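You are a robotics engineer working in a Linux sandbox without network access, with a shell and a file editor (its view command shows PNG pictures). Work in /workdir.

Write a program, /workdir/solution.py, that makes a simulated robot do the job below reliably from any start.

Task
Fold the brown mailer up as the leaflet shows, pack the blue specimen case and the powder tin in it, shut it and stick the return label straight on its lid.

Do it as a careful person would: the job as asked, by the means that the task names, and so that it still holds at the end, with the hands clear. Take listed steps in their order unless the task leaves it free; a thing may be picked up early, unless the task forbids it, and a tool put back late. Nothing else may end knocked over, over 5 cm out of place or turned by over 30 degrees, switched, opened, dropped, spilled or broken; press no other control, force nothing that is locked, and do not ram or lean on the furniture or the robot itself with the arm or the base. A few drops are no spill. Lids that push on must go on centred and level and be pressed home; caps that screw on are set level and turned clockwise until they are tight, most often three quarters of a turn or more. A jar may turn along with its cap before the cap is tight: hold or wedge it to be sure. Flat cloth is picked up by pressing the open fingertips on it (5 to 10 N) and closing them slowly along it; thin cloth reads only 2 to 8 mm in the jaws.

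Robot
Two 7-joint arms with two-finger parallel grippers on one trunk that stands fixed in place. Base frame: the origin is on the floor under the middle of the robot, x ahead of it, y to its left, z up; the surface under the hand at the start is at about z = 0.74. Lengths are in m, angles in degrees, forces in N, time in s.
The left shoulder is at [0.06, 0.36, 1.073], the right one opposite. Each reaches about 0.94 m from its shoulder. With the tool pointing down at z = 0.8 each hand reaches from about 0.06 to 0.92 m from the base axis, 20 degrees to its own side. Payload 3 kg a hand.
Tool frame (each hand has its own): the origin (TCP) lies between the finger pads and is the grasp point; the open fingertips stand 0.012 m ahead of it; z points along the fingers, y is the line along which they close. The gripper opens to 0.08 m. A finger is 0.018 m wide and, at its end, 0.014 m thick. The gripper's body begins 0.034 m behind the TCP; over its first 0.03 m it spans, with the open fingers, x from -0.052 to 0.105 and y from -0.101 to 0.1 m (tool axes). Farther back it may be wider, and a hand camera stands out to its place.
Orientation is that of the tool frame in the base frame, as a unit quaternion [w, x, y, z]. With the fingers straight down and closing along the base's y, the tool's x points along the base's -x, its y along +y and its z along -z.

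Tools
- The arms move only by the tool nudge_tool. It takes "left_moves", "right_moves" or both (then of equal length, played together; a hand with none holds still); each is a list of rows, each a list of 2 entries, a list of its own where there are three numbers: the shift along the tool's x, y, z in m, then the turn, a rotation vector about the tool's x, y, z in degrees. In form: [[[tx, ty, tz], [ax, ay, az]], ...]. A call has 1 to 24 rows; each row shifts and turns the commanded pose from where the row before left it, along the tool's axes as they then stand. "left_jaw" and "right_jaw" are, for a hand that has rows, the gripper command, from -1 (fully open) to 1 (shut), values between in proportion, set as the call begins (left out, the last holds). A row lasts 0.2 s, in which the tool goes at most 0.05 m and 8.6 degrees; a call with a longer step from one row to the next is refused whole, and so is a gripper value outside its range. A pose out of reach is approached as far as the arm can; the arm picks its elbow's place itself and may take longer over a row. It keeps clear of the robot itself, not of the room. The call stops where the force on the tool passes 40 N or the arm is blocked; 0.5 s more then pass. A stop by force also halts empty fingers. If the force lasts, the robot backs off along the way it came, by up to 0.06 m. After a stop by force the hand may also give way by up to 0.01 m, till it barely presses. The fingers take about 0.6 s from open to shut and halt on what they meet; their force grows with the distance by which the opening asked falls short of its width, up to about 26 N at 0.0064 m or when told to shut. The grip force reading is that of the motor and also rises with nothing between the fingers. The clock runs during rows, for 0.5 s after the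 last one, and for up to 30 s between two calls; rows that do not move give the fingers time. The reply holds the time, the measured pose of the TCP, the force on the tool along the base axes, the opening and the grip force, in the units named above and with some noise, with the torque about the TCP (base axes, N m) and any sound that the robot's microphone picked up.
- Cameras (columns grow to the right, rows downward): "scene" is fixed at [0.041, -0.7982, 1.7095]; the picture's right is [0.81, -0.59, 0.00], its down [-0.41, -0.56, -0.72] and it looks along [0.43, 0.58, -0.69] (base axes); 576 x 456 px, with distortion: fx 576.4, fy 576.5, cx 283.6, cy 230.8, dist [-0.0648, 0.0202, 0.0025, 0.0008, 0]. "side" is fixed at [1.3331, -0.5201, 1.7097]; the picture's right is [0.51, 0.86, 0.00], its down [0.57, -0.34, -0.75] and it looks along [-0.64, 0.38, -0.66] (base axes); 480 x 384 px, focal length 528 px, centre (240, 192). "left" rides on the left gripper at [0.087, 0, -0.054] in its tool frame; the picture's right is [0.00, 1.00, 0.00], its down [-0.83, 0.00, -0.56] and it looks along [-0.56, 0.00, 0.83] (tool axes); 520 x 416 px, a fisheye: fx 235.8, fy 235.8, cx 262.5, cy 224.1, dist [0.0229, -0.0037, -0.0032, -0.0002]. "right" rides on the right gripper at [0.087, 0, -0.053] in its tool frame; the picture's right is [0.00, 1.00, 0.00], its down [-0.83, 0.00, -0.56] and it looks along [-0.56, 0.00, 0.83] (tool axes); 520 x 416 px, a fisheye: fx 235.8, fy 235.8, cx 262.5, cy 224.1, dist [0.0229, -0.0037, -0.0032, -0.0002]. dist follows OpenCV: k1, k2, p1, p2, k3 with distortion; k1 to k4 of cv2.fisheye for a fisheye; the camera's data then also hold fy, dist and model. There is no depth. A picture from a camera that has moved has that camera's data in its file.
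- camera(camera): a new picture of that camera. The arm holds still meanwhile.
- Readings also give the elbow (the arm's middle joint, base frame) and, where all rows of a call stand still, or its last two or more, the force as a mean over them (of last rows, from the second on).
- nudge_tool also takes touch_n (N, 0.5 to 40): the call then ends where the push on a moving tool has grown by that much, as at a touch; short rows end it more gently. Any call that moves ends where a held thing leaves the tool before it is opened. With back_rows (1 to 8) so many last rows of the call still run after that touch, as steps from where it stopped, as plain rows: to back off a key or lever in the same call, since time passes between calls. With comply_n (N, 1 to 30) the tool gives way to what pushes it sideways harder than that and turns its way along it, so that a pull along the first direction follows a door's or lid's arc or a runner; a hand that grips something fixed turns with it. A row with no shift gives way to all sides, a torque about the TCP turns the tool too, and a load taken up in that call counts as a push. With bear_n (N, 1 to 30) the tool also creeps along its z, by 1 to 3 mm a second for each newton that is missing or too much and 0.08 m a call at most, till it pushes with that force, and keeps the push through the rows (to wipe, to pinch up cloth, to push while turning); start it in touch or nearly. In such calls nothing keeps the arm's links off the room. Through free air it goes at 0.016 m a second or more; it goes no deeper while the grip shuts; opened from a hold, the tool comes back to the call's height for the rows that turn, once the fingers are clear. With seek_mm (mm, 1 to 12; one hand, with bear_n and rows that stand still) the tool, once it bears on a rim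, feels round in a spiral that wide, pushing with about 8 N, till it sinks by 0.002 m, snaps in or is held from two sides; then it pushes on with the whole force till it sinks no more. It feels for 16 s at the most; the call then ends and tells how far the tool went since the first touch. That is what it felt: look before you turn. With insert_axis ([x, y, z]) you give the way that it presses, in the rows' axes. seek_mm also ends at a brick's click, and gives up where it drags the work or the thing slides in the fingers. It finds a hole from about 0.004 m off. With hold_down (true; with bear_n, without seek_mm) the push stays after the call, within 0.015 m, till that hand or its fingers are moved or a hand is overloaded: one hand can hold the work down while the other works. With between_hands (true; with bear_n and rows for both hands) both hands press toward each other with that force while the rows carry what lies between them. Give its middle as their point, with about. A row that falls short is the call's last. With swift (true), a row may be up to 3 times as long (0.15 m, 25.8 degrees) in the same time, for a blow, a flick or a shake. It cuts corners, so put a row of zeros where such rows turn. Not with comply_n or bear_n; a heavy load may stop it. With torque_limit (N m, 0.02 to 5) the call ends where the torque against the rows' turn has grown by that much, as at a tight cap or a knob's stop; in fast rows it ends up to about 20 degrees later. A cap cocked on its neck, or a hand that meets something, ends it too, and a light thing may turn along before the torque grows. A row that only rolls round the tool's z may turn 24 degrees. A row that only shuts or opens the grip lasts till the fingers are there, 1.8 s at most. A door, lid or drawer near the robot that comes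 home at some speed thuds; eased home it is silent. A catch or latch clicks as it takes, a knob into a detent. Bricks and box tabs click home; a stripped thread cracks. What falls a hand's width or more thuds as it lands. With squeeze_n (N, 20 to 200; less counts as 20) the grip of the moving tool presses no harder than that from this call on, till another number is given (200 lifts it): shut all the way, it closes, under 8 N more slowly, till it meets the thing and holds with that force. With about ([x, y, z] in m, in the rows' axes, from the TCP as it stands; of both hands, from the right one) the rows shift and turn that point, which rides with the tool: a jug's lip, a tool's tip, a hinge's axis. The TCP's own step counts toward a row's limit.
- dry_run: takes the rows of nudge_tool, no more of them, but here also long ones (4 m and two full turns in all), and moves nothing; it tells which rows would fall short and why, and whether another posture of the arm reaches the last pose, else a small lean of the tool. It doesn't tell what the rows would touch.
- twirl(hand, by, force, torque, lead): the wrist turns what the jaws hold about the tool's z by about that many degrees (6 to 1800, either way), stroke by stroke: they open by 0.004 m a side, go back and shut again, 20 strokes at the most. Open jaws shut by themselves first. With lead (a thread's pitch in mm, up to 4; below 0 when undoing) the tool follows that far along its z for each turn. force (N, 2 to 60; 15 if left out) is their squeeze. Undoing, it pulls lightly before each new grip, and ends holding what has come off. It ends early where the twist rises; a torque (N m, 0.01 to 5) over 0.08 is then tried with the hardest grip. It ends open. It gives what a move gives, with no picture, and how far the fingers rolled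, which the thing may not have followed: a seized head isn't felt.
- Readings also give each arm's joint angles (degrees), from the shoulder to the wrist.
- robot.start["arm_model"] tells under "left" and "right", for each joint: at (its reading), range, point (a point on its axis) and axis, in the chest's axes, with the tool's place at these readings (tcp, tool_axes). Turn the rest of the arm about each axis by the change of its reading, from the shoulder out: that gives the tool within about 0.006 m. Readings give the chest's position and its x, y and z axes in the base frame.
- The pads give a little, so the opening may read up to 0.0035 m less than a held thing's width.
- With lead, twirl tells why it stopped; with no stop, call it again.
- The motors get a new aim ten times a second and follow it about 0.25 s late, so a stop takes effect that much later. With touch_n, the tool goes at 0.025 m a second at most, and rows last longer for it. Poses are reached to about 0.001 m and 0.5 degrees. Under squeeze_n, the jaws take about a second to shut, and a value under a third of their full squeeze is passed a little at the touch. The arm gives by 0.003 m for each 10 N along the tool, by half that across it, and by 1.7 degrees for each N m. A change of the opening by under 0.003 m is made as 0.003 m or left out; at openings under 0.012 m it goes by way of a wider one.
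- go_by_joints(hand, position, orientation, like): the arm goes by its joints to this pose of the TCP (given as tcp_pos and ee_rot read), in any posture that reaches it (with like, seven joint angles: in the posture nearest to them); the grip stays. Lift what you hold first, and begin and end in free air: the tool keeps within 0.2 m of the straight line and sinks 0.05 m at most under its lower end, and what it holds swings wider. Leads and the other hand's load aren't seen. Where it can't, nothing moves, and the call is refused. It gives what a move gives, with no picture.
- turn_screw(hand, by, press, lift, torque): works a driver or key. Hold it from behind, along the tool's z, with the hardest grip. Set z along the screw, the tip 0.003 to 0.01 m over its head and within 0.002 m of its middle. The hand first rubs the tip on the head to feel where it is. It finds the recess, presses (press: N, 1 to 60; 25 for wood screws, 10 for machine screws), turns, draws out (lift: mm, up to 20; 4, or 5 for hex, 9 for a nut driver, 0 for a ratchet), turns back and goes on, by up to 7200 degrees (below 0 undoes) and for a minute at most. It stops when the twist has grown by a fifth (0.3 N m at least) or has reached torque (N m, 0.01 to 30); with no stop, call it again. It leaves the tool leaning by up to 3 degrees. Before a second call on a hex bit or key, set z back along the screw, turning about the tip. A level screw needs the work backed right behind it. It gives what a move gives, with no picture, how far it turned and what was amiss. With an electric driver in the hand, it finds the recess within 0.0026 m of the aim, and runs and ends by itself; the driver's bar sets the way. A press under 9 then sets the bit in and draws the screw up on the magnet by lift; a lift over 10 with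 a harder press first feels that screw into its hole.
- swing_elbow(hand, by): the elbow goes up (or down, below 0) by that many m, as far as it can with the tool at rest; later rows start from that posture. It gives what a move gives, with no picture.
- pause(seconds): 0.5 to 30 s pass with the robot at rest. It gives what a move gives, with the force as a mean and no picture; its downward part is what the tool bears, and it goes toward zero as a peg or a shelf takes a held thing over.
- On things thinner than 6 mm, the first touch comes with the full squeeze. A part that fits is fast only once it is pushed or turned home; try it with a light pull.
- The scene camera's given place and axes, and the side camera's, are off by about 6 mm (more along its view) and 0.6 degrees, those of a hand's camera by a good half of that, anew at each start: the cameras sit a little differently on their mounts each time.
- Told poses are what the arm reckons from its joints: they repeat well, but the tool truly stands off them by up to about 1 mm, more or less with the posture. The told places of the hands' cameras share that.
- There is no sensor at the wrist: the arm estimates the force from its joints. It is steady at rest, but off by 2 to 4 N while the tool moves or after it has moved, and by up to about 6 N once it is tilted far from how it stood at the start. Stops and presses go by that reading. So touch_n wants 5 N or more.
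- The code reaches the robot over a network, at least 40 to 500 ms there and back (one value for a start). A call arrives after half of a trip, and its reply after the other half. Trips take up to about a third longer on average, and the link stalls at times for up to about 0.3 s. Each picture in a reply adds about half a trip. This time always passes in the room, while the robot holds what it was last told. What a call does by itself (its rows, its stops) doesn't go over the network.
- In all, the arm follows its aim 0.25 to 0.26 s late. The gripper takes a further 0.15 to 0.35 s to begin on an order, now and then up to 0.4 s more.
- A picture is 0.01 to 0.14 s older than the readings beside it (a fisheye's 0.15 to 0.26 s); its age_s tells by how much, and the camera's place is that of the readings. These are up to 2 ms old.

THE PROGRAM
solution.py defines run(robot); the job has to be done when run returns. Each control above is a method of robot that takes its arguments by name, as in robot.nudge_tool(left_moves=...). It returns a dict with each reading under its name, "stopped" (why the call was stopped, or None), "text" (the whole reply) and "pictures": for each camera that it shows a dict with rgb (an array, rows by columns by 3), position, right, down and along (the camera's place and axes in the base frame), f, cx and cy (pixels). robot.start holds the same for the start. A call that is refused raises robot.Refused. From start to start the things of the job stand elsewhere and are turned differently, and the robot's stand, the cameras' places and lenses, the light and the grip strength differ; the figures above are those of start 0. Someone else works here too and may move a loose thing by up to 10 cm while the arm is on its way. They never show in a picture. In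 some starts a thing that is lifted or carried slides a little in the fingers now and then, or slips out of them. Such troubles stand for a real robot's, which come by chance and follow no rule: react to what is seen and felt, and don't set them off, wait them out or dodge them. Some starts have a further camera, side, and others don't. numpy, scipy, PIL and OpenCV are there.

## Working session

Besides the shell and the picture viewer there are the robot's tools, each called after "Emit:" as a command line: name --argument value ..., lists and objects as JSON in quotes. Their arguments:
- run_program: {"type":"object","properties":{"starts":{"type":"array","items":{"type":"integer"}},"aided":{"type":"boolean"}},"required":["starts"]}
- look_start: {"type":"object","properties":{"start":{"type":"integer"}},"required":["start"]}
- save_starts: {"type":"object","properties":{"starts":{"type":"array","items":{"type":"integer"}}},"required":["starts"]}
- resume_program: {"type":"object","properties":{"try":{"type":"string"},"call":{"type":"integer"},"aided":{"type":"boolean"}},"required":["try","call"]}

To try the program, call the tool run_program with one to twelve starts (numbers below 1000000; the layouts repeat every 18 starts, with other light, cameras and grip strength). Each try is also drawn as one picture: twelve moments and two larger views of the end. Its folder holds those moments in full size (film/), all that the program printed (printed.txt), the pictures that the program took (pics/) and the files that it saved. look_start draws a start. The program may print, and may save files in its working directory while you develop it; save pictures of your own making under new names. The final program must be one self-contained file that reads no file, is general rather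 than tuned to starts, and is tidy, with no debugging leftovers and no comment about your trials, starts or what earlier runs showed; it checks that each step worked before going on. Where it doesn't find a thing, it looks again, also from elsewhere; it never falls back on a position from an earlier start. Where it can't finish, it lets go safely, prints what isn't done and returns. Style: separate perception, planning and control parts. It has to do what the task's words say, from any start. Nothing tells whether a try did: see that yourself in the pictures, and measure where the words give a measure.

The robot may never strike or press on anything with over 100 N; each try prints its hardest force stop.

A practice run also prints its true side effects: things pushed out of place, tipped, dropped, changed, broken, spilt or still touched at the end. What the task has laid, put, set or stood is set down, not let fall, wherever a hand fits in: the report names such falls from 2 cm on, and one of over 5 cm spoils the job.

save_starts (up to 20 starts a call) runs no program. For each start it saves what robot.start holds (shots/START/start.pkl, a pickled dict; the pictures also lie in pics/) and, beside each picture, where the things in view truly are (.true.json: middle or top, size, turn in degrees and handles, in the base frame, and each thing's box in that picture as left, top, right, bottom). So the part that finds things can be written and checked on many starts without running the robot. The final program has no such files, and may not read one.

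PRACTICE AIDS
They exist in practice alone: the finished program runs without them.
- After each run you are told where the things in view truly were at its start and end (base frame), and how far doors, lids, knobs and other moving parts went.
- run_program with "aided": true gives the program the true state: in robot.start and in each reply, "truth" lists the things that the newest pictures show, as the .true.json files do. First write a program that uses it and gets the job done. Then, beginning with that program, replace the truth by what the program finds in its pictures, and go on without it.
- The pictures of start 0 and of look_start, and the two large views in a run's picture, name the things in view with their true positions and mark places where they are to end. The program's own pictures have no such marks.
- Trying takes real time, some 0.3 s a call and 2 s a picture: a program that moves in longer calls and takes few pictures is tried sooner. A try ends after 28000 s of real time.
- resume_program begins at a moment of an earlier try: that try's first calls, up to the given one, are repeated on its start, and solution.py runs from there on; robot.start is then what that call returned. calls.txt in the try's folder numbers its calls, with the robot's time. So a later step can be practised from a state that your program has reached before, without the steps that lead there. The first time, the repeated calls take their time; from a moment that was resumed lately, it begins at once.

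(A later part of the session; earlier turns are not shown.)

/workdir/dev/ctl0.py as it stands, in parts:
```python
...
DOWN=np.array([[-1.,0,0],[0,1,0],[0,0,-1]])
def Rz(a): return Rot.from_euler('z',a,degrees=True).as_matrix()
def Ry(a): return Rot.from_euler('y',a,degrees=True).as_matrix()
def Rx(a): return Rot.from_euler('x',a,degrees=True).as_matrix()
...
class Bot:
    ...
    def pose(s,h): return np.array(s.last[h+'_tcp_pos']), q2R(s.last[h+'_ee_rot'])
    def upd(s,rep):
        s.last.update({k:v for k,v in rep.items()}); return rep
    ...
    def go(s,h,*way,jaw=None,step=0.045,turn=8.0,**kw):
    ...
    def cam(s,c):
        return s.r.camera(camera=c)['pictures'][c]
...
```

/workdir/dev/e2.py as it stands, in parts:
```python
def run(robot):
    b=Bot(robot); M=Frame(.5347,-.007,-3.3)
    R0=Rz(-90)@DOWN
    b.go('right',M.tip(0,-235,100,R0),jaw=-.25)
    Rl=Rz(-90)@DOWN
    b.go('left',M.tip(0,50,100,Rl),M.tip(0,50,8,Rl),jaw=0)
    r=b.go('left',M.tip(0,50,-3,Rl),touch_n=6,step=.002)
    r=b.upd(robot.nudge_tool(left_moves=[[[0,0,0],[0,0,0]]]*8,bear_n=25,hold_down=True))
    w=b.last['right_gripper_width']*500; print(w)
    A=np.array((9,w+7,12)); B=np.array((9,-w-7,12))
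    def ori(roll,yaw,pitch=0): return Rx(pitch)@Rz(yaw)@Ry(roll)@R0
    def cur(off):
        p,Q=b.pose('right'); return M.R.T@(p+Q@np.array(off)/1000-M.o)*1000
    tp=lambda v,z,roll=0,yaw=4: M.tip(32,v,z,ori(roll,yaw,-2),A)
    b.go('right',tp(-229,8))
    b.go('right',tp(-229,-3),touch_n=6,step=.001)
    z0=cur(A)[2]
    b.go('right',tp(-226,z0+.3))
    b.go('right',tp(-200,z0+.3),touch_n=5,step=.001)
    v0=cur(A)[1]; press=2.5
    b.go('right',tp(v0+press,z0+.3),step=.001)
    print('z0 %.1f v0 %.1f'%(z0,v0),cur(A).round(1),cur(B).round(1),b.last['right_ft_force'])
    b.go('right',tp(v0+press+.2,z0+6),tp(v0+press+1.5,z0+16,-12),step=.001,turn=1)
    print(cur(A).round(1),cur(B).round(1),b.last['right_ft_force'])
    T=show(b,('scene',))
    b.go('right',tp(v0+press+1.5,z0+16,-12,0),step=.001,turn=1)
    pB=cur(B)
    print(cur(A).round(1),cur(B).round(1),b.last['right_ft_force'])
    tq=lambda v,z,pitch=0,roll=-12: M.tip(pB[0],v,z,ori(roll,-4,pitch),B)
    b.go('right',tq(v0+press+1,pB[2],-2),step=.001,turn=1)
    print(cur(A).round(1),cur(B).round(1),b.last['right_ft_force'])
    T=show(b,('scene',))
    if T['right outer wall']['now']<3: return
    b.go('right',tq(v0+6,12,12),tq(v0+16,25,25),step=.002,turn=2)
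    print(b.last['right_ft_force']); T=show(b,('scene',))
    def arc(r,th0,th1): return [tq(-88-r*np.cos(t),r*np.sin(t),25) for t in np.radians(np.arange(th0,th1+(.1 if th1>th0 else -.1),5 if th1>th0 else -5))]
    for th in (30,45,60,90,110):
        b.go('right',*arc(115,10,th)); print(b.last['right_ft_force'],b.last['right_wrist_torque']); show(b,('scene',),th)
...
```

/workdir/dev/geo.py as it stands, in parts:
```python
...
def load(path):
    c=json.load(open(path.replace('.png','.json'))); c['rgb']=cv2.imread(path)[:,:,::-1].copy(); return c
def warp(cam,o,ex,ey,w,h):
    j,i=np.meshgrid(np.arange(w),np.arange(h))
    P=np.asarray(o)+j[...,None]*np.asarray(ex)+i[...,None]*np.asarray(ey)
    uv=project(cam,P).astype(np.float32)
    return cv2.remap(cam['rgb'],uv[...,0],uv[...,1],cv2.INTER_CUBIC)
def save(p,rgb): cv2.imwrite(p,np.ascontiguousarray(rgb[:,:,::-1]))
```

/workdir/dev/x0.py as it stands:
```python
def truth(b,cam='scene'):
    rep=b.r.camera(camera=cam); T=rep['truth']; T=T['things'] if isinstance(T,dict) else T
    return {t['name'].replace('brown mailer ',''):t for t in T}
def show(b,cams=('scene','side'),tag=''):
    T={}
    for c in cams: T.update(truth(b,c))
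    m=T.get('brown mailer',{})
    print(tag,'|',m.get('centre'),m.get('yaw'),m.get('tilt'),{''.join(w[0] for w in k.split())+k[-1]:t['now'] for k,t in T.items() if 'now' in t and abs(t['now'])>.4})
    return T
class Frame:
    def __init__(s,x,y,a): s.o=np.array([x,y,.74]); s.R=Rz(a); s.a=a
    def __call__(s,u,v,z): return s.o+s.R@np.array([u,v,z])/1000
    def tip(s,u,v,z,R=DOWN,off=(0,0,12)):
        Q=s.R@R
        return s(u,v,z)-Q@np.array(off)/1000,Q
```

Emit:
run_program --starts '[0]' --aided true

```text
start 0: the program ran to its end; ended at 33 s after 15 calls; force stops 1, the hardest at 248 N; side effects: parcel is still touched; picture: runs/007_start0/film.png
truly, at the start (base frame, m): brown mailer middle [0.535, -0.007, 0.741], turned -93.0 degrees; blue specimen case middle [0.519, 0.277, 0.749], turned -102.0 degrees; brown mailer inside top [0.539, -0.007, 0.743], turned -93.0 degrees; powder tin middle [0.634, 0.325, 0.749], turned -96.0 degrees; return label middle [0.531, -0.348, 0.816], turned -86.0 degrees; brown mailer right wall top middle [0.526, -0.162, 0.741], turned to -0.0 degrees (shut 90.0, open 0.0); brown mailer right outer wall middle [0.528, -0.127, 0.741], turned to -0.0 degrees (shut 90.0, open 0.0); brown mailer right inner wall middle [0.524, -0.196, 0.741], turned to -0.0 degrees (shut 90.0, open 0.0); brown mailer right front ear middle [0.447, -0.11, 0.741], turned to -0.0 degrees (shut 90.0, open 0.0); brown mailer right back ear middle [0.61, -0.119, 0.741], turned to 0.0 degrees (shut 90.0, open 0.0); label feeder middle [0.574, -0.346, 0.777], turned -86.0 degrees; brown mailer left inner wall middle [0.545, 0.181, 0.741], turned to -0.0 degrees (shut 90.0, open 0.0); brown mailer front wall middle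 [0.452, -0.002, 0.741], turned to 0.0 degrees (shut 90.0, open 0.0); brown mailer back wall middle [0.618, -0.012, 0.741], turned to -0.0 degrees (shut 90.0, open 0.0); brown mailer left wall top middle [0.543, 0.147, 0.741], turned to -0.0 degrees (shut 90.0, open 0.0); brown mailer right lid wing middle [0.693, -0.116, 0.741], turned to 0.0 degrees (shut 90.0, open 0.0)
truly, at the end (base frame, m): brown mailer middle [0.536, -0.007, 0.741], turned -93.0 degrees; blue specimen case middle [0.519, 0.277, 0.749], turned -102.0 degrees; brown mailer inside top [0.54, -0.008, 0.743], turned -93.0 degrees; powder tin middle [0.634, 0.325, 0.749], turned -96.0 degrees; return label middle [0.531, -0.348, 0.816], turned -86.0 degrees; brown mailer right inner wall middle [0.525, -0.196, 0.742], turned to -0.0 degrees (shut 90.0, open 0.0); brown mailer right wall top middle [0.527, -0.162, 0.742], turned to -0.0 degrees (shut 90.0, open 0.0); brown mailer left outer wall middle [0.543, 0.112, 0.742], turned to 0.0 degrees (shut 90.0, open 0.0); brown mailer right outer wall middle [0.529, -0.127, 0.742], turned to 0.0 degrees (shut 90.0, open 0.0); brown mailer front wall middle [0.453, -0.003, 0.742], turned to 0.0 degrees (shut 90.0, open 0.0); brown mailer back wall middle [0.619, -0.012, 0.741], turned to -0.0 degrees (shut 90.0, open 0.0); brown mailer left back ear middle [0.624, 0.095, 0.742], turned to 0.0 degrees (shut 90.0, open 0.0); brown mailer left front ear middle [0.461, 0.105, 0.742], turned to 0.0 degrees (shut 90.0, open 0.0); brown mailer left wall top middle [0.545, 0.147, 0.742], turned to -0.0 degrees (shut 90.0, open 0.0); brown mailer right front ear middle [0.448, -0.11, 0.742], turned to 0.0 degrees (shut 90.0, open 0.0); brown mailer right back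 ear middle [0.611, -0.12, 0.742], turned to 0.0 degrees (shut 90.0, open 0.0)
truly, parts that move: brown mailer right wall top turns from 90 (shut) to 0 (open) degrees: -0 at the start, -0 to -0 on the way, -0 at the end; brown mailer right outer wall turns from 90 (shut) to 0 (open) degrees: -0 at the start, -0 to -0 on the way, 0 at the end; brown mailer right inner wall turns from 90 (shut) to 0 (open) degrees: -0 at the start, -0 to -0 on the way, -0 at the end; brown mailer right front ear turns from 90 (shut) to 0 (open) degrees: -0 at the start, -0 to -0 on the way, 0 at the end; brown mailer right back ear turns from 90 (shut) to 0 (open) degrees: 0 at the start, 0 to 0 on the way, 0 at the end; brown mailer left inner wall turns from 90 (shut) to 0 (open) degrees: -0 at the start, -0 to -0 on the way, -0 at the end; brown mailer front wall turns from 90 (shut) to 0 (open) degrees: 0 at the start, 0 to 0 on the way, 0 at the end; brown mailer back wall turns from 90 (shut) to 0 (open) degrees: -0 at the start, -0 to -0 on the way, -0 at the end
24.95
right p [ 0.5219 -0.245   0.7683] err [0.2 1.4 7.9] F [4.8, 1.0, 0.0] w 0.0499 stopped in row 3 (right hand): the force on the tool passed its limit at 248 N (the readin
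z0 16.1 v0 -199.7 [  31.4 -197.5   16.1] [ -32.4 -201.9   16.2] [1.8, 0.3, 0.1]
[  32.5 -194.5   33.2] [ -29.8 -199.6   20. ] [-0.7, 0.7, 0.7]
 | [0.536, -0.007, 0.741] -93.0 0 {}
[  31.8 -196.4   31.3] [ -30.7 -197.    18.1] [-0.7, 0.5, -0.4]
[  31.9 -199.8   32. ] [ -30.4 -195.5   18.5] [-0.2, 0.0, -0.7]
 | [0.536, -0.007, 0.741] -93.0 0 {}
```

```bash
cd /workdir; cat > dev/e3.py <<'E'
def run(robot):
    b=Bot(robot); b.verbose=True
    R=Rx(55.8)@Rz(90)@DOWN
    out=[]
    b.go('right',([.5,-.25,1.05],DOWN))
    for yaw,jaw,dist,z in ((0,-1,.30,1.05),(-90,-1,.33,1.05),(-180,-1,.30,1.05),(-90,1,.33,1.0)):
        b.go('left',([.5,.2,1.0],Rz(yaw/2)@DOWN),([.5,.2,1.0],Rz(yaw)@DOWN),jaw=jaw) if yaw!=-180 else b.go('left',([.5,.2,1.0],Rz(-135)@DOWN),([.5,.2,1.0],Rz(-179)@DOWN))
        b.go('right',(np.array([.5,.2-dist,z])-R@np.array([.087,0,-.054]),R))
        robot.pause(seconds=.5)
        c=b.cam('right'); out.append((c,b.pose('left')))
    b.go('left',([.5,.2,1.0],Rz(0)@DOWN),jaw=1)
    R=Rx(85)@Rz(90)@DOWN
    b.go('right',(np.array([.5,.0,.97])-R@np.array([.087,0,-.054]),R)); robot.pause(seconds=.5)
    c=b.cam('right'); out.append((c,b.pose('left')))
    pickle.dump(out,open('hand.pkl','wb'))
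E
cat dev/ctl0.py dev/x0.py dev/e3.py > solution.py
```

```text
(no output)
```

Emit:
run_program --starts '[0]'

```text
start 0: the program ran to its end; ended at 36 s after 21 calls; force stops 0; side effects: none; picture: runs/008_start0/film.png
truly, at the start (base frame, m): brown mailer middle [0.535, -0.007, 0.741], turned -93.0 degrees; blue specimen case middle [0.519, 0.277, 0.749], turned -102.0 degrees; brown mailer inside top [0.539, -0.007, 0.743], turned -93.0 degrees; powder tin middle [0.634, 0.325, 0.749], turned -96.0 degrees; return label middle [0.531, -0.348, 0.816], turned -86.0 degrees; brown mailer right wall top middle [0.526, -0.162, 0.741], turned to -0.0 degrees (shut 90.0, open 0.0); brown mailer right outer wall middle [0.528, -0.127, 0.741], turned to -0.0 degrees (shut 90.0, open 0.0); brown mailer right inner wall middle [0.524, -0.196, 0.741], turned to -0.0 degrees (shut 90.0, open 0.0); brown mailer right front ear middle [0.447, -0.11, 0.741], turned to -0.0 degrees (shut 90.0, open 0.0); brown mailer right back ear middle [0.61, -0.119, 0.741], turned to 0.0 degrees (shut 90.0, open 0.0); label feeder middle [0.574, -0.346, 0.777], turned -86.0 degrees; brown mailer left inner wall middle [0.545, 0.181, 0.741], turned to -0.0 degrees (shut 90.0, open 0.0); brown mailer front wall middle [0.452, -0.002, 0.741], turned to 0.0 degrees (shut 90.0, open 0.0); brown mailer back wall middle [0.618, -0.012, 0.741], turned to -0.0 degrees (shut 90.0, open 0.0); brown mailer left wall top middle [0.543, 0.147, 0.741], turned to -0.0 degrees (shut 90.0, open 0.0); brown mailer right lid wing middle [0.693, -0.116, 0.741], turned to 0.0 degrees (shut 90.0, open 0.0)
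truly, at the end (base frame, m): brown mailer middle [0.535, -0.007, 0.741], turned -93.0 degrees; blue specimen case middle [0.519, 0.277, 0.749], turned -102.0 degrees; brown mailer inside top [0.539, -0.007, 0.743], turned -93.0 degrees; powder tin middle [0.634, 0.325, 0.749], turned -96.0 degrees; return label middle [0.531, -0.348, 0.816], turned -86.0 degrees; brown mailer left inner wall middle [0.545, 0.181, 0.741], turned to -0.0 degrees (shut 90.0, open 0.0); brown mailer left wall top middle [0.543, 0.147, 0.741], turned to -0.0 degrees (shut 90.0, open 0.0); brown mailer left outer wall middle [0.542, 0.113, 0.741], turned to -0.0 degrees (shut 90.0, open 0.0); brown mailer left front ear middle [0.459, 0.105, 0.741], turned to -0.0 degrees (shut 90.0, open 0.0); brown mailer left back ear middle [0.622, 0.096, 0.741], turned to 0.0 degrees (shut 90.0, open 0.0); brown mailer front wall middle [0.452, -0.002, 0.741], turned to 0.0 degrees (shut 90.0, open 0.0); brown mailer back wall middle [0.618, -0.012, 0.741], turned to -0.0 degrees (shut 90.0, open 0.0); brown mailer left lid wing middle [0.704, 0.083, 0.741], turned to 0.0 degrees (shut 90.0, open 0.0); brown mailer right front ear middle [0.447, -0.11, 0.741], turned to -0.0 degrees (shut 90.0, open 0.0); brown mailer right outer wall middle [0.528, -0.127, 0.741], turned to -0.0 degrees (shut 90.0, open 0.0); brown mailer right back ear middle [0.61, -0.119, 0.741], turned to 0.0 degrees (shut 90.0, open 0.0)
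truly, parts that move: brown mailer right wall top turns from 90 (shut) to 0 (open) degrees: -0 at the start, -0 to -0 on the way, -0 at the end; brown mailer right outer wall turns from 90 (shut) to 0 (open) degrees: -0 at the start, -0 to -0 on the way, -0 at the end; brown mailer right inner wall turns from 90 (shut) to 0 (open) degrees: -0 at the start, -0 to -0 on the way, -0 at the end; brown mailer right front ear turns from 90 (shut) to 0 (open) degrees: -0 at the start, -0 to -0 on the way, -0 at the end; brown mailer right back ear turns from 90 (shut) to 0 (open) degrees: 0 at the start, 0 to 0 on the way, 0 at the end; brown mailer left inner wall turns from 90 (shut) to 0 (open) degrees: -0 at the start, -0 to -0 on the way, -0 at the end; brown mailer front wall turns from 90 (shut) to 0 (open) degrees: 0 at the start, 0 to 0 on the way, 0 at the end; brown mailer back wall turns from 90 (shut) to 0 (open) degrees: -0 at the start, -0 to -0 on the way, -0 at the end
right p [ 0.5    -0.2505  1.0498] err [ 0.  -0.5 -0.2] F [1.3, 2.9, 0.3] w 0.0801 
left p [0.4998 0.1999 0.9998] err [-0.2 -0.1 -0.2] F [0.7, 2.9, 1.7] w 0.0801 
right p [ 0.5    -0.006   1.0921] err [0.  0.4 0.5] F [-0.2, -4.2, 2.4] w 0.0801 
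left p [0.5001 0.2003 1.    ] err [0.1 0.3 0. ] F [1.3, 0.2, 0.7] w 0.0801 
right p [ 0.4999 -0.0362  1.0904] err [-0.1  0.2 -1.2] F [3.0, -1.8, 3.5] w 0.0801 
left p [0.5001 0.1989 1.0002] err [ 0.1 -1.1  0.2] F [-1.7, 0.9, 2.4] w 0.0801 
right p [ 0.5002 -0.0073  1.0922] err [ 0.2 -0.9  0.6] F [3.5, -3.1, 4.5] w 0.0801 
left p [0.5002 0.2014 1.    ] err [0.2 1.4 0. ] F [1.4, 0.9, 1.6] w 0.0 
right p [ 0.5003 -0.0363  1.0415] err [ 0.3  0.1 -0.1] F [1.3, -2.7, 5.4] w 0.0801 
left p [0.5001 0.2003 1.    ] err [0.1 0.3 0. ] F [-0.2, 2.6, 1.9] w 0.0 
right p [0.4994 0.061  1.0527] err [-0.6 -0.4  0.7] F [4.3, -5.0, 4.5] w 0.0801
```

```bash
cd /workdir; python3 - <<'E'
import sys,glob; sys.path.insert(0,'dev')
from geo import *
out=pickle.load(open(glob.glob('runs/008*/**/hand.pkl',recursive=True)[0],'rb'))
ims=[]
for c,(p,R) in out[:3]:
    s=.0005;W=640;H=800
    im=warp(c,p+np.array([-W/2*s,0,.34]),[s,0,0],[0,0,-s],W,H)
    for k in range(-140,141,20):
        x=int(W/2+k/1000/s); cv2.line(im,(x,H-20),(x,H),(255,0,0),1); cv2.putText(im,str(k),(x-12,H-24),0,.4,(255,0,0),1)
    for k in range(-20,321,20):
        y=int((.34-k/1000)/s); cv2.line(im,(0,y),(20,y),(255,0,0),1); cv2.putText(im,str(k),(22,y+4),0,.4,(255,0,0),1)
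    ims.append(im)
save('v/a.png',np.hstack(ims))
E
```

```text
(no output)
```

View /workdir/v/a.png

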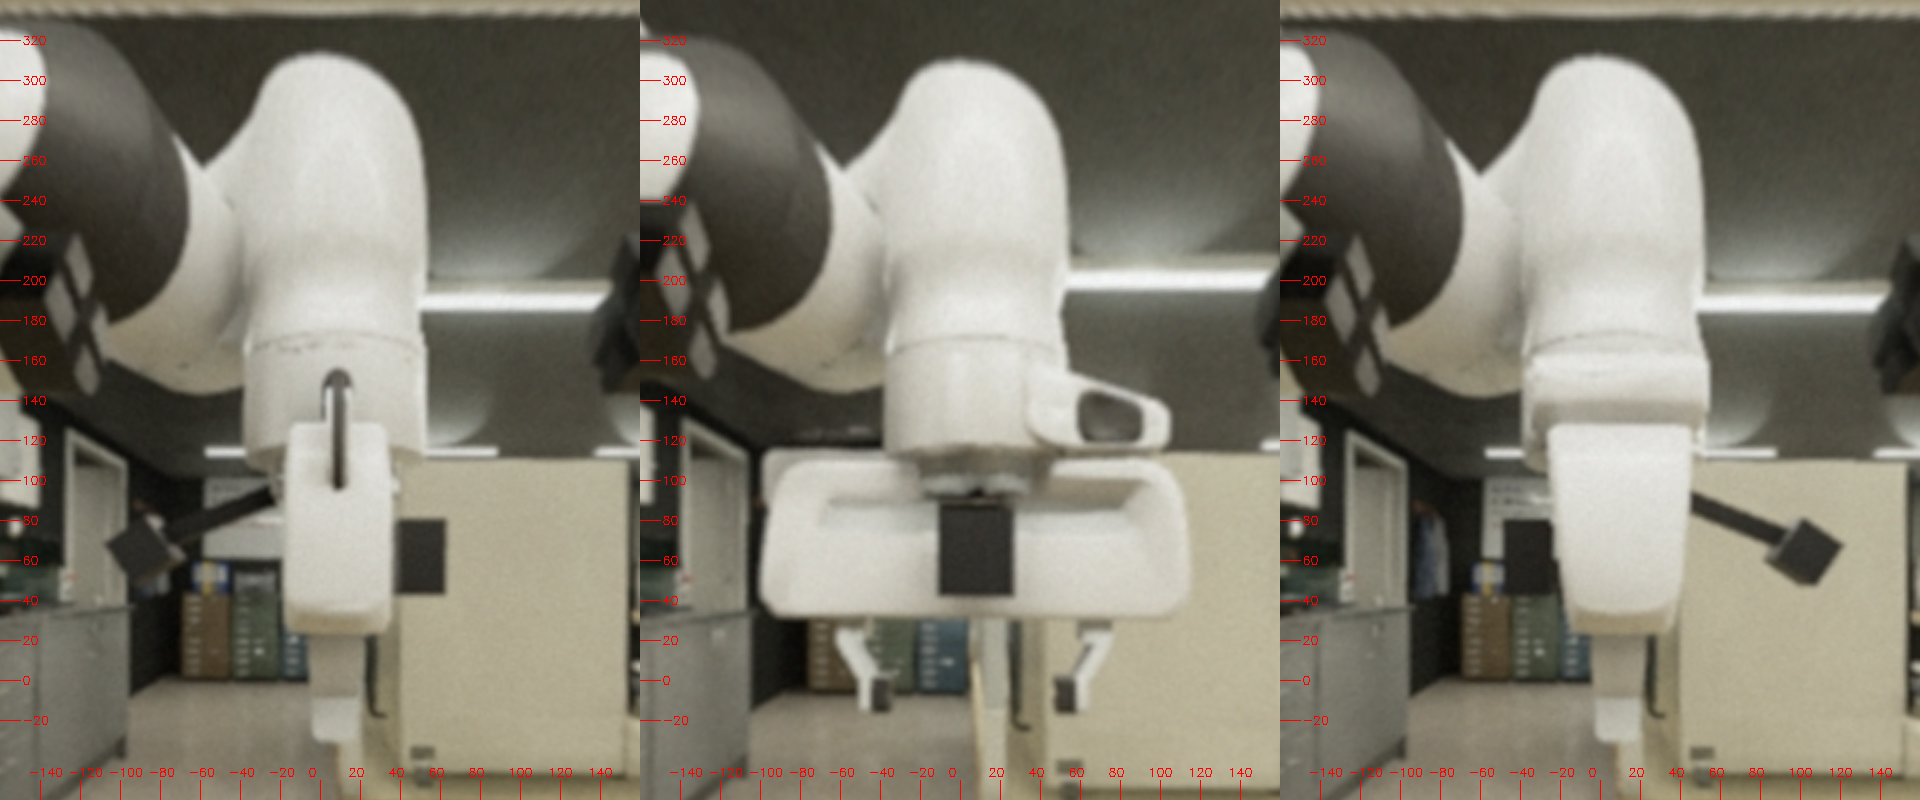

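```bash
cd /workdir; cat >> dev/x0.py <<'E'
def frame_from(T):
    if isinstance(T,list): T={t['name'].replace('brown mailer ',''):t for t in T}
    c=np.array(T['brown mailer']['centre'])
    l=T.get('left inner wall'); r=T.get('right inner wall')
    if l and r:
        d=np.array(l['handles'][0])-np.array(r['handles'][0]); a=np.degrees(np.arctan2(-d[0],d[1]))
    else: a=T['brown mailer']['yaw']+90
    return Frame(c[0],c[1],a)
E
sed -i "s/M=Frame(.5347,-.007,-3.3)/M=frame_from(robot.start['truth']); print(M.o,M.a)/; s/b.go('right',tp(-229,8))/b.go('right',tp(-229,35)); b.go('right',tp(-229,8),touch_n=10)/" dev/e2.py; cat dev/ctl0.py dev/x0.py dev/e2.py > solution.py
```

```text
(no output)
```

Emit:
run_program --starts '[4]' --aided true

```text
start 4: the program ran to its end; ended at 30 s after 15 calls; force stops 1, the hardest at 40 N; side effects: parcel is still touched; picture: runs/009_start4/film.png
truly, at the start (base frame, m): brown mailer middle [0.583, -0.022, 0.741], turned -88.0 degrees; blue specimen case middle [0.539, 0.28, 0.749], turned -106.0 degrees; brown mailer inside top [0.587, -0.022, 0.743], turned -88.0 degrees; powder tin middle [0.678, 0.24, 0.749], turned -88.0 degrees; return label middle [0.605, -0.377, 0.816], turned -83.0 degrees; label feeder middle [0.647, -0.372, 0.777], turned -83.0 degrees; brown mailer right inner wall middle [0.589, -0.211, 0.741], turned to -0.0 degrees (shut 90.0, open 0.0); brown mailer right wall top middle [0.588, -0.177, 0.741], turned to -0.0 degrees (shut 90.0, open 0.0); brown mailer left inner wall middle [0.576, 0.167, 0.741], turned to -0.0 degrees (shut 90.0, open 0.0); brown mailer right outer wall middle [0.587, -0.142, 0.741], turned to -0.0 degrees (shut 90.0, open 0.0);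 brown mailer right back ear middle [0.668, -0.127, 0.741], turned to 0.0 degrees (shut 90.0, open 0.0); brown mailer left wall top middle [0.578, 0.133, 0.741], turned to -0.0 degrees (shut 90.0, open 0.0); brown mailer right lid wing middle [0.751, -0.116, 0.741], turned to 0.0 degrees (shut 90.0, open 0.0); brown mailer left outer wall middle [0.579, 0.098, 0.741], turned to -0.0 degrees (shut 90.0, open 0.0); brown mailer right front ear middle [0.505, -0.132, 0.741], turned to -0.0 degrees (shut 90.0, open 0.0); brown mailer left front ear middle [0.498, 0.083, 0.741], turned to -0.0 degrees (shut 90.0, open 0.0)
truly, at the end (base frame, m): brown mailer middle [0.584, -0.02, 0.741], turned -88.0 degrees; blue specimen case middle [0.539, 0.28, 0.749], turned -106.0 degrees; brown mailer inside top [0.588, -0.02, 0.743], turned -88.0 degrees; powder tin middle [0.678, 0.24, 0.749], turned -88.0 degrees; return label middle [0.605, -0.377, 0.816], turned -83.0 degrees; brown mailer right inner wall middle [0.59, -0.209, 0.742], turned to 0.8 degrees (shut 90.0, open 0.0); brown mailer left outer wall middle [0.581, 0.1, 0.742], turned to 0.0 degrees (shut 90.0, open 0.0); brown mailer right wall top middle [0.589, -0.175, 0.742], turned to 0.6 degrees (shut 90.0, open 0.0); brown mailer back wall middle [0.667, -0.018, 0.742], turned to 0.0 degrees (shut 90.0, open 0.0); brown mailer front wall middle [0.502, -0.023, 0.742], turned to 0.0 degrees (shut 90.0, open 0.0); brown mailer left back ear middle [0.662, 0.09, 0.742], turned to 0.0 degrees (shut 90.0, open 0.0); brown mailer left front ear middle [0.499, 0.085, 0.742], turned to 0.0 degrees (shut 90.0, open 0.0); brown mailer left wall top middle [0.58, 0.135, 0.742], turned to -0.0 degrees (shut 90.0, open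 0.0); brown mailer right outer wall middle [0.588, -0.14, 0.742], turned to 0.1 degrees (shut 90.0, open 0.0); label feeder middle [0.647, -0.372, 0.777], turned -83.0 degrees; brown mailer left inner wall middle [0.579, 0.169, 0.742], turned to -0.0 degrees (shut 90.0, open 0.0)
truly, parts that move: brown mailer right inner wall turns from 90 (shut) to 0 (open) degrees: -0 at the start, -0 to 8.2 on the way, 0.8 at the end; brown mailer right wall top turns from 90 (shut) to 0 (open) degrees: -0 at the start, -0 to 7.9 on the way, 0.6 at the end; brown mailer left inner wall turns from 90 (shut) to 0 (open) degrees: -0 at the start, -0 to -0 on the way, -0 at the end; brown mailer right outer wall turns from 90 (shut) to 0 (open) degrees: -0 at the start, -0 to 0.1 on the way, 0.1 at the end; brown mailer right back ear turns from 90 (shut) to 0 (open) degrees: 0 at the start, 0 to 0 on the way, 0 at the end; brown mailer left wall top turns from 90 (shut) to 0 (open) degrees: -0 at the start, -0 to -0 on the way, -0 at the end; brown mailer right lid wing turns from 90 (shut) to 0 (open) degrees: 0 at the start, 0 to 0 on the way, 0 at the end; brown mailer left outer wall turns from 90 (shut) to 0 (open) degrees: -0 at the start, -0 to -0 on the way, 0 at the end
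[ 0.583 -0.022  0.74 ] 1.8911547016853674
25.0
z0 0.4 v0 -219.5 [  32.2 -218.8    0.3] [ -31.7 -222.9    0.3] [-1.5, -3.7, 1.7]
[  32.7 -216.5   16.7] [ -29.8 -220.9    3.7] [-0.4, -6.9, 0.2]
 | [0.584, -0.022, 0.741] -88.0 0 {'riwl': 7.9, 'rwtp': 7.9}
[  32.5 -216.3   16.6] [ -30.  -217.2    3.2] [1.6, -9.9, 2.4]
right p [ 0.5888 -0.2476  0.7621] err [0.3 0.6 0.2] F [-1.4, 1.4, 1.7] w 0.05 stopped in row 5 (left hand): the force on the tool passed its limit at 40 N (the readings
[  32.4 -218.1   16.5] [ -30.2 -216.3    3.5] [-1.4, 1.4, 1.7]
 | [0.584, -0.02, 0.741] -88.0 0 {'riwl': 0.8, 'rwtp': 0.6}
```

```bash
cd /workdir; python3 - <<'E'
s=open('dev/e2.py').read()
s=s.replace('bear_n=25','bear_n=12')
i=s.index("    b.go('right',tq(v0+press+1,pB[2],-2)")
s=s[:i]+'''    b.go('right',tq(v0+press,pB[2],10),step=.001,turn=2)
    print(cur(A).round(1),cur(B).round(1),b.last['right_ft_force'])
    T=show(b,('scene',))
    if T['right inner wall']['now']<3: return
    b.go('right',tq(v0+10,10,25),step=.002,turn=2)
    print(b.last['right_ft_force']); T=show(b,('scene',))
    def arc(c,r,th0,th1): return [tq(c-r*np.cos(t),r*np.sin(t),25) for t in np.radians(np.arange(th0,th1+(.1 if th1>th0 else -.1),10 if th1>th0 else -10))]
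    for th in (30,50,70,90,120):
        b.go('right',*arc(-153,52,10,th),step=.01); print(b.last['right_ft_force']); show(b,('scene',),th)
        b.go('right',*arc(-153,52,th,10),tq(-222,9,25),step=.01); show(b,('scene',),'free')
    robot.pause(seconds=10); show(b,('scene',),'free')
'''
open('dev/e2.py','w').write(s)
E
cat dev/ctl0.py dev/x0.py dev/e2.py > solution.py
```

```text
(no output)
```

Emit:
run_program --starts '[4]' --aided true

```text
start 4: the program ran to its end; ended at 71 s after 39 calls; force stops 1, the hardest at 40 N; side effects: parcel label feed is still touched; picture: runs/010_start4/film.png
truly, at the start (base frame, m): brown mailer middle [0.583, -0.022, 0.741], turned -88.0 degrees; blue specimen case middle [0.539, 0.28, 0.749], turned -106.0 degrees; brown mailer inside top [0.587, -0.022, 0.743], turned -88.0 degrees; powder tin middle [0.678, 0.24, 0.749], turned -88.0 degrees; return label middle [0.605, -0.377, 0.816], turned -83.0 degrees; label feeder middle [0.647, -0.372, 0.777], turned -83.0 degrees; brown mailer right inner wall middle [0.589, -0.211, 0.741], turned to -0.0 degrees (shut 90.0, open 0.0); brown mailer right wall top middle [0.588, -0.177, 0.741], turned to -0.0 degrees (shut 90.0, open 0.0); brown mailer left inner wall middle [0.576, 0.167, 0.741], turned to -0.0 degrees (shut 90.0, open 0.0); brown mailer right outer wall middle [0.587, -0.142, 0.741], turned to -0.0 degrees (shut 90.0, open 0.0); brown mailer right back ear middle [0.668, -0.127, 0.741], turned to 0.0 degrees (shut 90.0, open 0.0); brown mailer left wall top middle [0.578, 0.133, 0.741], turned to -0.0 degrees (shut 90.0, open 0.0); brown mailer right lid wing middle [0.751, -0.116, 0.741], turned to 0.0 degrees (shut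 90.0, open 0.0); brown mailer left outer wall middle [0.579, 0.098, 0.741], turned to -0.0 degrees (shut 90.0, open 0.0); brown mailer right front ear middle [0.505, -0.132, 0.741], turned to -0.0 degrees (shut 90.0, open 0.0); brown mailer left front ear middle [0.498, 0.083, 0.741], turned to -0.0 degrees (shut 90.0, open 0.0)
truly, at the end (base frame, m): brown mailer middle [0.585, -0.009, 0.742], turned -89.0 degrees; blue specimen case middle [0.539, 0.28, 0.749], turned -106.0 degrees; brown mailer inside top [0.589, -0.009, 0.743], turned -89.0 degrees; powder tin middle [0.678, 0.24, 0.749], turned -88.0 degrees; return label middle [0.607, -0.388, 0.816], turned -80.0 degrees; brown mailer right inner wall middle [0.589, -0.198, 0.743], turned to 1.1 degrees (shut 90.0, open 0.0); brown mailer left outer wall middle [0.582, 0.111, 0.742], turned to 0.6 degrees (shut 90.0, open 0.0); brown mailer front wall middle [0.502, -0.011, 0.742], turned to 0.0 degrees (shut 90.0, open 0.0); brown mailer back wall middle [0.668, -0.008, 0.742], turned to -0.0 degrees (shut 90.0, open 0.0); brown mailer right wall top middle [0.588, -0.164, 0.742], turned to 1.0 degrees (shut 90.0, open 0.0); brown mailer left front ear middle [0.501, 0.096, 0.742], turned to 0.6 degrees (shut 90.0, open 0.0); brown mailer left back ear middle [0.664, 0.1, 0.742], turned to 0.6 degrees (shut 90.0, open 0.0); brown mailer left wall top middle [0.582, 0.145, 0.742], turned to 0.0 degrees (shut 90.0, open 0.0); brown mailer right outer wall middle [0.588, -0.129, 0.742], turned to 0.3 degrees (shut 90.0, open 0.0); label feeder middle [0.65, -0.38, 0.777], turned -80.0 degrees; brown mailer left inner wall middle [0.581, 0.179, 0.743], turned to 0.0 degrees (shut 90.0, open 0.0)
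truly, parts that move: brown mailer right inner wall turns from 90 (shut) to 0 (open) degrees: -0 at the start, -0 to 8.1 on the way, 1.1 at the end; brown mailer right wall top turns from 90 (shut) to 0 (open) degrees: -0 at the start, -0 to 8.2 on the way, 1 at the end; brown mailer left inner wall turns from 90 (shut) to 0 (open) degrees: -0 at the start, -0 to -0 on the way, 0 at the end; brown mailer right outer wall turns from 90 (shut) to 0 (open) degrees: -0 at the start, -0 to 4.8 on the way, 0.3 at the end; brown mailer right back ear turns from 90 (shut) to 0 (open) degrees: 0 at the start, 0 to 0 on the way, 0 at the end; brown mailer left wall top turns from 90 (shut) to 0 (open) degrees: -0 at the start, -0 to -0 on the way, 0 at the end; brown mailer right lid wing turns from 90 (shut) to 0 (open) degrees: 0 at the start, 0 to 0 on the way, 0 at the end; brown mailer left outer wall turns from 90 (shut) to 0 (open) degrees: -0 at the start, -0 to 0.6 on the way, 0.6 at the end
[ 0.583 -0.022  0.74 ] 1.8911547016853674
25.0
z0 0.5 v0 -219.0 [  32.8 -218.5    0.4] [ -31.1 -222.6    0.4] [-1.7, -4.1, 2.4]
[  31.8 -216.    16.8] [ -30.6 -220.4    3.6] [-0.7, -5.7, -0.1]
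 | [0.583, -0.021, 0.741] -88.0 0 {'riwl': 4.0, 'rwtp': 4.3, 'rowl': 3.6}
[  31.5 -215.1   16.7] [ -31.1 -215.8    3.6] [-0.3, -8.1, 1.1]
[  31.1 -219.3   17.3] [ -31.5 -213.5    4.9] [0.2, 0.2, 5.8]
 | [0.583, -0.02, 0.741] -88.0 0 {'riwl': 4.3, 'rwtp': 4.6, 'rowl': 3.8}
[-3.5, -1.1, 6.5]
 | [0.583, -0.02, 0.741] -88.0 0 {'riwl': 8.1, 'rwtp': 8.2, 'rowl': 1.5}
right p [ 0.5871 -0.2455  0.7643] err [ -0.   -7.8 -13.7] F [-1.9, -0.4, 0.9] w 0.05 stopped in row 3 (left hand): the force on the tool passed its limit at 40 N (the readings
[-1.9, -0.4, 0.9]
30 | [0.584, -0.014, 0.742] -89.0 0 {'riwl': 3.2, 'rwtp': 3.4, 'rowl': 4.8}
free | [0.585, -0.009, 0.742] -89.0 0 {'riwl': 1.3, 'lowl': 0.6, 'rwtp': 1.2, 'lfer': 0.6, 'lber': 0.6, 'rowl': 0.6}
[-1.1, 0.3, 0.1]
50 | [0.585, -0.009, 0.742] -89.0 0 {'riwl': 1.3, 'lowl': 0.6, 'rwtp': 1.2, 'lfer': 0.6, 'lber': 0.6, 'rowl': 0.6}
free | [0.585, -0.01, 0.742] -89.0 0 {'riwl': 1.2, 'lowl': 0.6, 'rwtp': 1.1, 'lfer': 0.6, 'lber': 0.6, 'rowl': 0.5}
[-2.3, -0.8, -0.2]
70 | [0.585, -0.01, 0.741] -89.0 0 {'riwl': 1.2, 'rwtp': 1.1, 'lowl': 0.6, 'rowl': 0.5, 'lfer': 0.6, 'lber': 0.6}
free | [0.585, -0.009, 0.741] -89.0 0 {'riwl': 1.2, 'lowl': 0.6, 'rwtp': 1.1, 'lfer': 0.6, 'lber': 0.6, 'rowl': 0.5}
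[-2.2, -0.6, 2.2]
90 | [0.585, -0.009, 0.742] -89.0 0 {'riwl': 1.2, 'rwtp': 1.1, 'lowl': 0.6, 'rowl': 0.5, 'lfer': 0.6, 'lber': 0.6}
free | [0.585, -0.009, 0.742] -89.0 0 {'riwl': 1.1, 'lowl': 0.6, 'rwtp': 1.0, 'lfer': 0.6, 'lber': 0.6}
[-1.3, -1.3, 0.7]
120 | [0.585, -0.009, 0.741] -89.0 0 {'rwtp': 1.0, 'riwl': 1.1, 'lowl': 0.6, 'lfer': 0.6, 'lber': 0.6}
free | [0.585, -0.009, 0.742] -89.0 0 {'riwl': 1.1, 'lowl': 0.6, 'rwtp': 1.0, 'lfer': 0.6, 'lber': 0.6}
free | [0.585, -0.009, 0.742] -89.0 0 {'riwl': 1.1, 'lowl': 0.6, 'rwtp': 1.0, 'lfer': 0.6, 'lber': 0.6}
```

```bash
cd /workdir; python3 -c "import mujoco; print(mujoco.__version__)"; python3 -c "
import importlib.metadata as m
print(sorted((d.metadata['Name'],d.version) for d in m.distributions()))"
```

```text
3.10.0
[('PyOpenGL', '3.1.10'), ('absl-py', '2.2.2'), ('etils', '1.12.0'), ('fsspec', '2024.12.0'), ('glfw', '2.10.0'), ('importlib_resources', '6.4.4'), ('mujoco', '3.10.0'), ('numpy', '2.3.5'), ('opencv-python-headless', '4.12.0.88'), ('pillow', '12.3.0'), ('scipy', '1.16.1'), ('typing_extensions', '4.15.0'), ('zipp', '3.21.0')]
```

View /workdir/runs/010_start4/film.png

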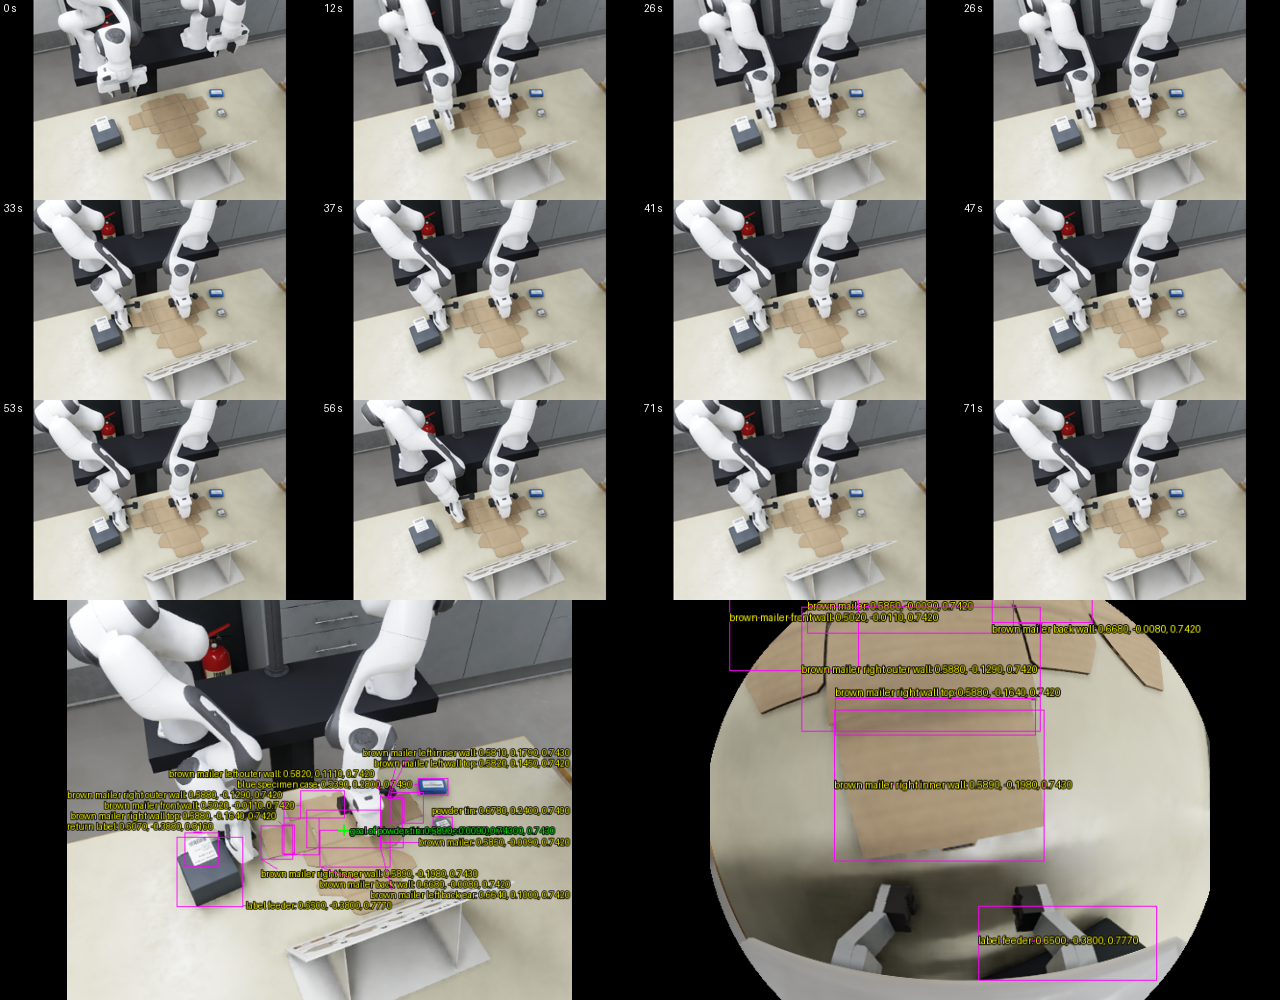

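```bash
cd /workdir; cat > dev/e2.py <<'E'
def run(robot):
    b=Bot(robot); M=frame_from(robot.start['truth'])
    R0=DOWN
    b.go('right',M.tip(-130,-55,100,R0),jaw=.5)
    Rl=Rz(-90)@DOWN
    b.go('left',M.tip(0,112,100,Rl),M.tip(0,112,8,Rl),jaw=-.8)
    r=b.go('left',M.tip(0,112,-3,Rl),touch_n=6,step=.002)
    r=b.upd(robot.nudge_tool(left_moves=[[[0,0,0],[0,0,0]]]*8,bear_n=20,hold_down=True))
    w=b.last['right_gripper_width']*500
    A=np.array((-9,-w-7,12)); B=np.array((-9,w+7,12))
    def ori(roll,yaw,pitch=0): return Ry(-pitch)@Rz(yaw)@Rx(roll)@R0
    def cur(off):
        p,Q=b.pose('right'); return M.R.T@(p+Q@np.array(off)/1000-M.o)*1000
    def st(tag=''): print(tag,cur(A).round(1),cur(B).round(1),b.last['right_ft_force'],b.last['left_ft_force'])
    tp=lambda u,z,roll=0,yaw=4: M.tip(u,-72,z,ori(roll,yaw,-2),A)
    b.go('right',tp(-121,8))
    b.go('right',tp(-121,-3),touch_n=6,step=.001)
    z0=cur(A)[2]
    b.go('right',tp(-118,z0+.3)); st()
    def bear(way,n=7,**kw):
        p,Q=b.pose('right'); ax=(Q.T@M.R@np.array([1.,0,0])).tolist()
        return b.go('right',*way,bear_n=n,insert_axis=ax,**kw)
    p,Q=b.pose('right'); ax=(Q.T@M.R@np.array([1.,0,0])).tolist()
    r=b.upd(robot.nudge_tool(right_moves=[[[0,0,0],[0,0,0]]]*8,bear_n=7,insert_axis=ax)); st('bear')
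    u0=cur(A)[0]
    bear([tp(u0,z0+5),tp(u0,z0+14,-18)],step=.001,turn=2); st('lift'); show(b,('scene',))
    a=cur(A); pB=cur(B)
    tq=lambda u,z,pitch=0,roll=-18,yaw=-4: M.tip(u,pB[1],z,ori(roll,yaw,pitch),B)
    bear([tq(pB[0]+2,pB[2])],step=.001,turn=1); st('swap'); T=show(b,('scene',))
    if T['front wall']['now']<3: return
    pB=cur(B)
    bear([tq(pB[0],pB[2]+15)],n=5,step=.001,turn=1); st('up'); T=show(b,('scene',))
    c=M.R.T@(np.array(T['front wall']['pivot'])-M.o)*1000
    def arc(r,th0,th1): return [tq(c[0]-r*np.cos(t),r*np.sin(t),0,0,0) for t in np.radians(np.arange(th0,th1+(.1 if th1>th0 else -.1),10 if th1>th0 else -10))]
    pB=cur(B)
    b.go('right',tq(c[0]-42,30,0,0,0),step=.002); st(); show(b,('scene',),45)
    b.go('right',tq(c[0]-70,20,0,0,0),step=.01); show(b,('scene',),'free')
    b.go('right',tq(c[0]-70,8,0,0,0),step=.01)
    for th in (60,90,110,130,160):
        b.go('right',*arc(50,10,th),step=.01); st(); show(b,('scene',),th)
        b.go('right',*arc(50,th,10),tq(c[0]-70,8,0,0,0),step=.01); show(b,('scene',),'free')
    robot.pause(seconds=10); show(b,('scene',),'free')
E
cat dev/ctl0.py dev/x0.py dev/e2.py > solution.py
```

```text
(no output)
```

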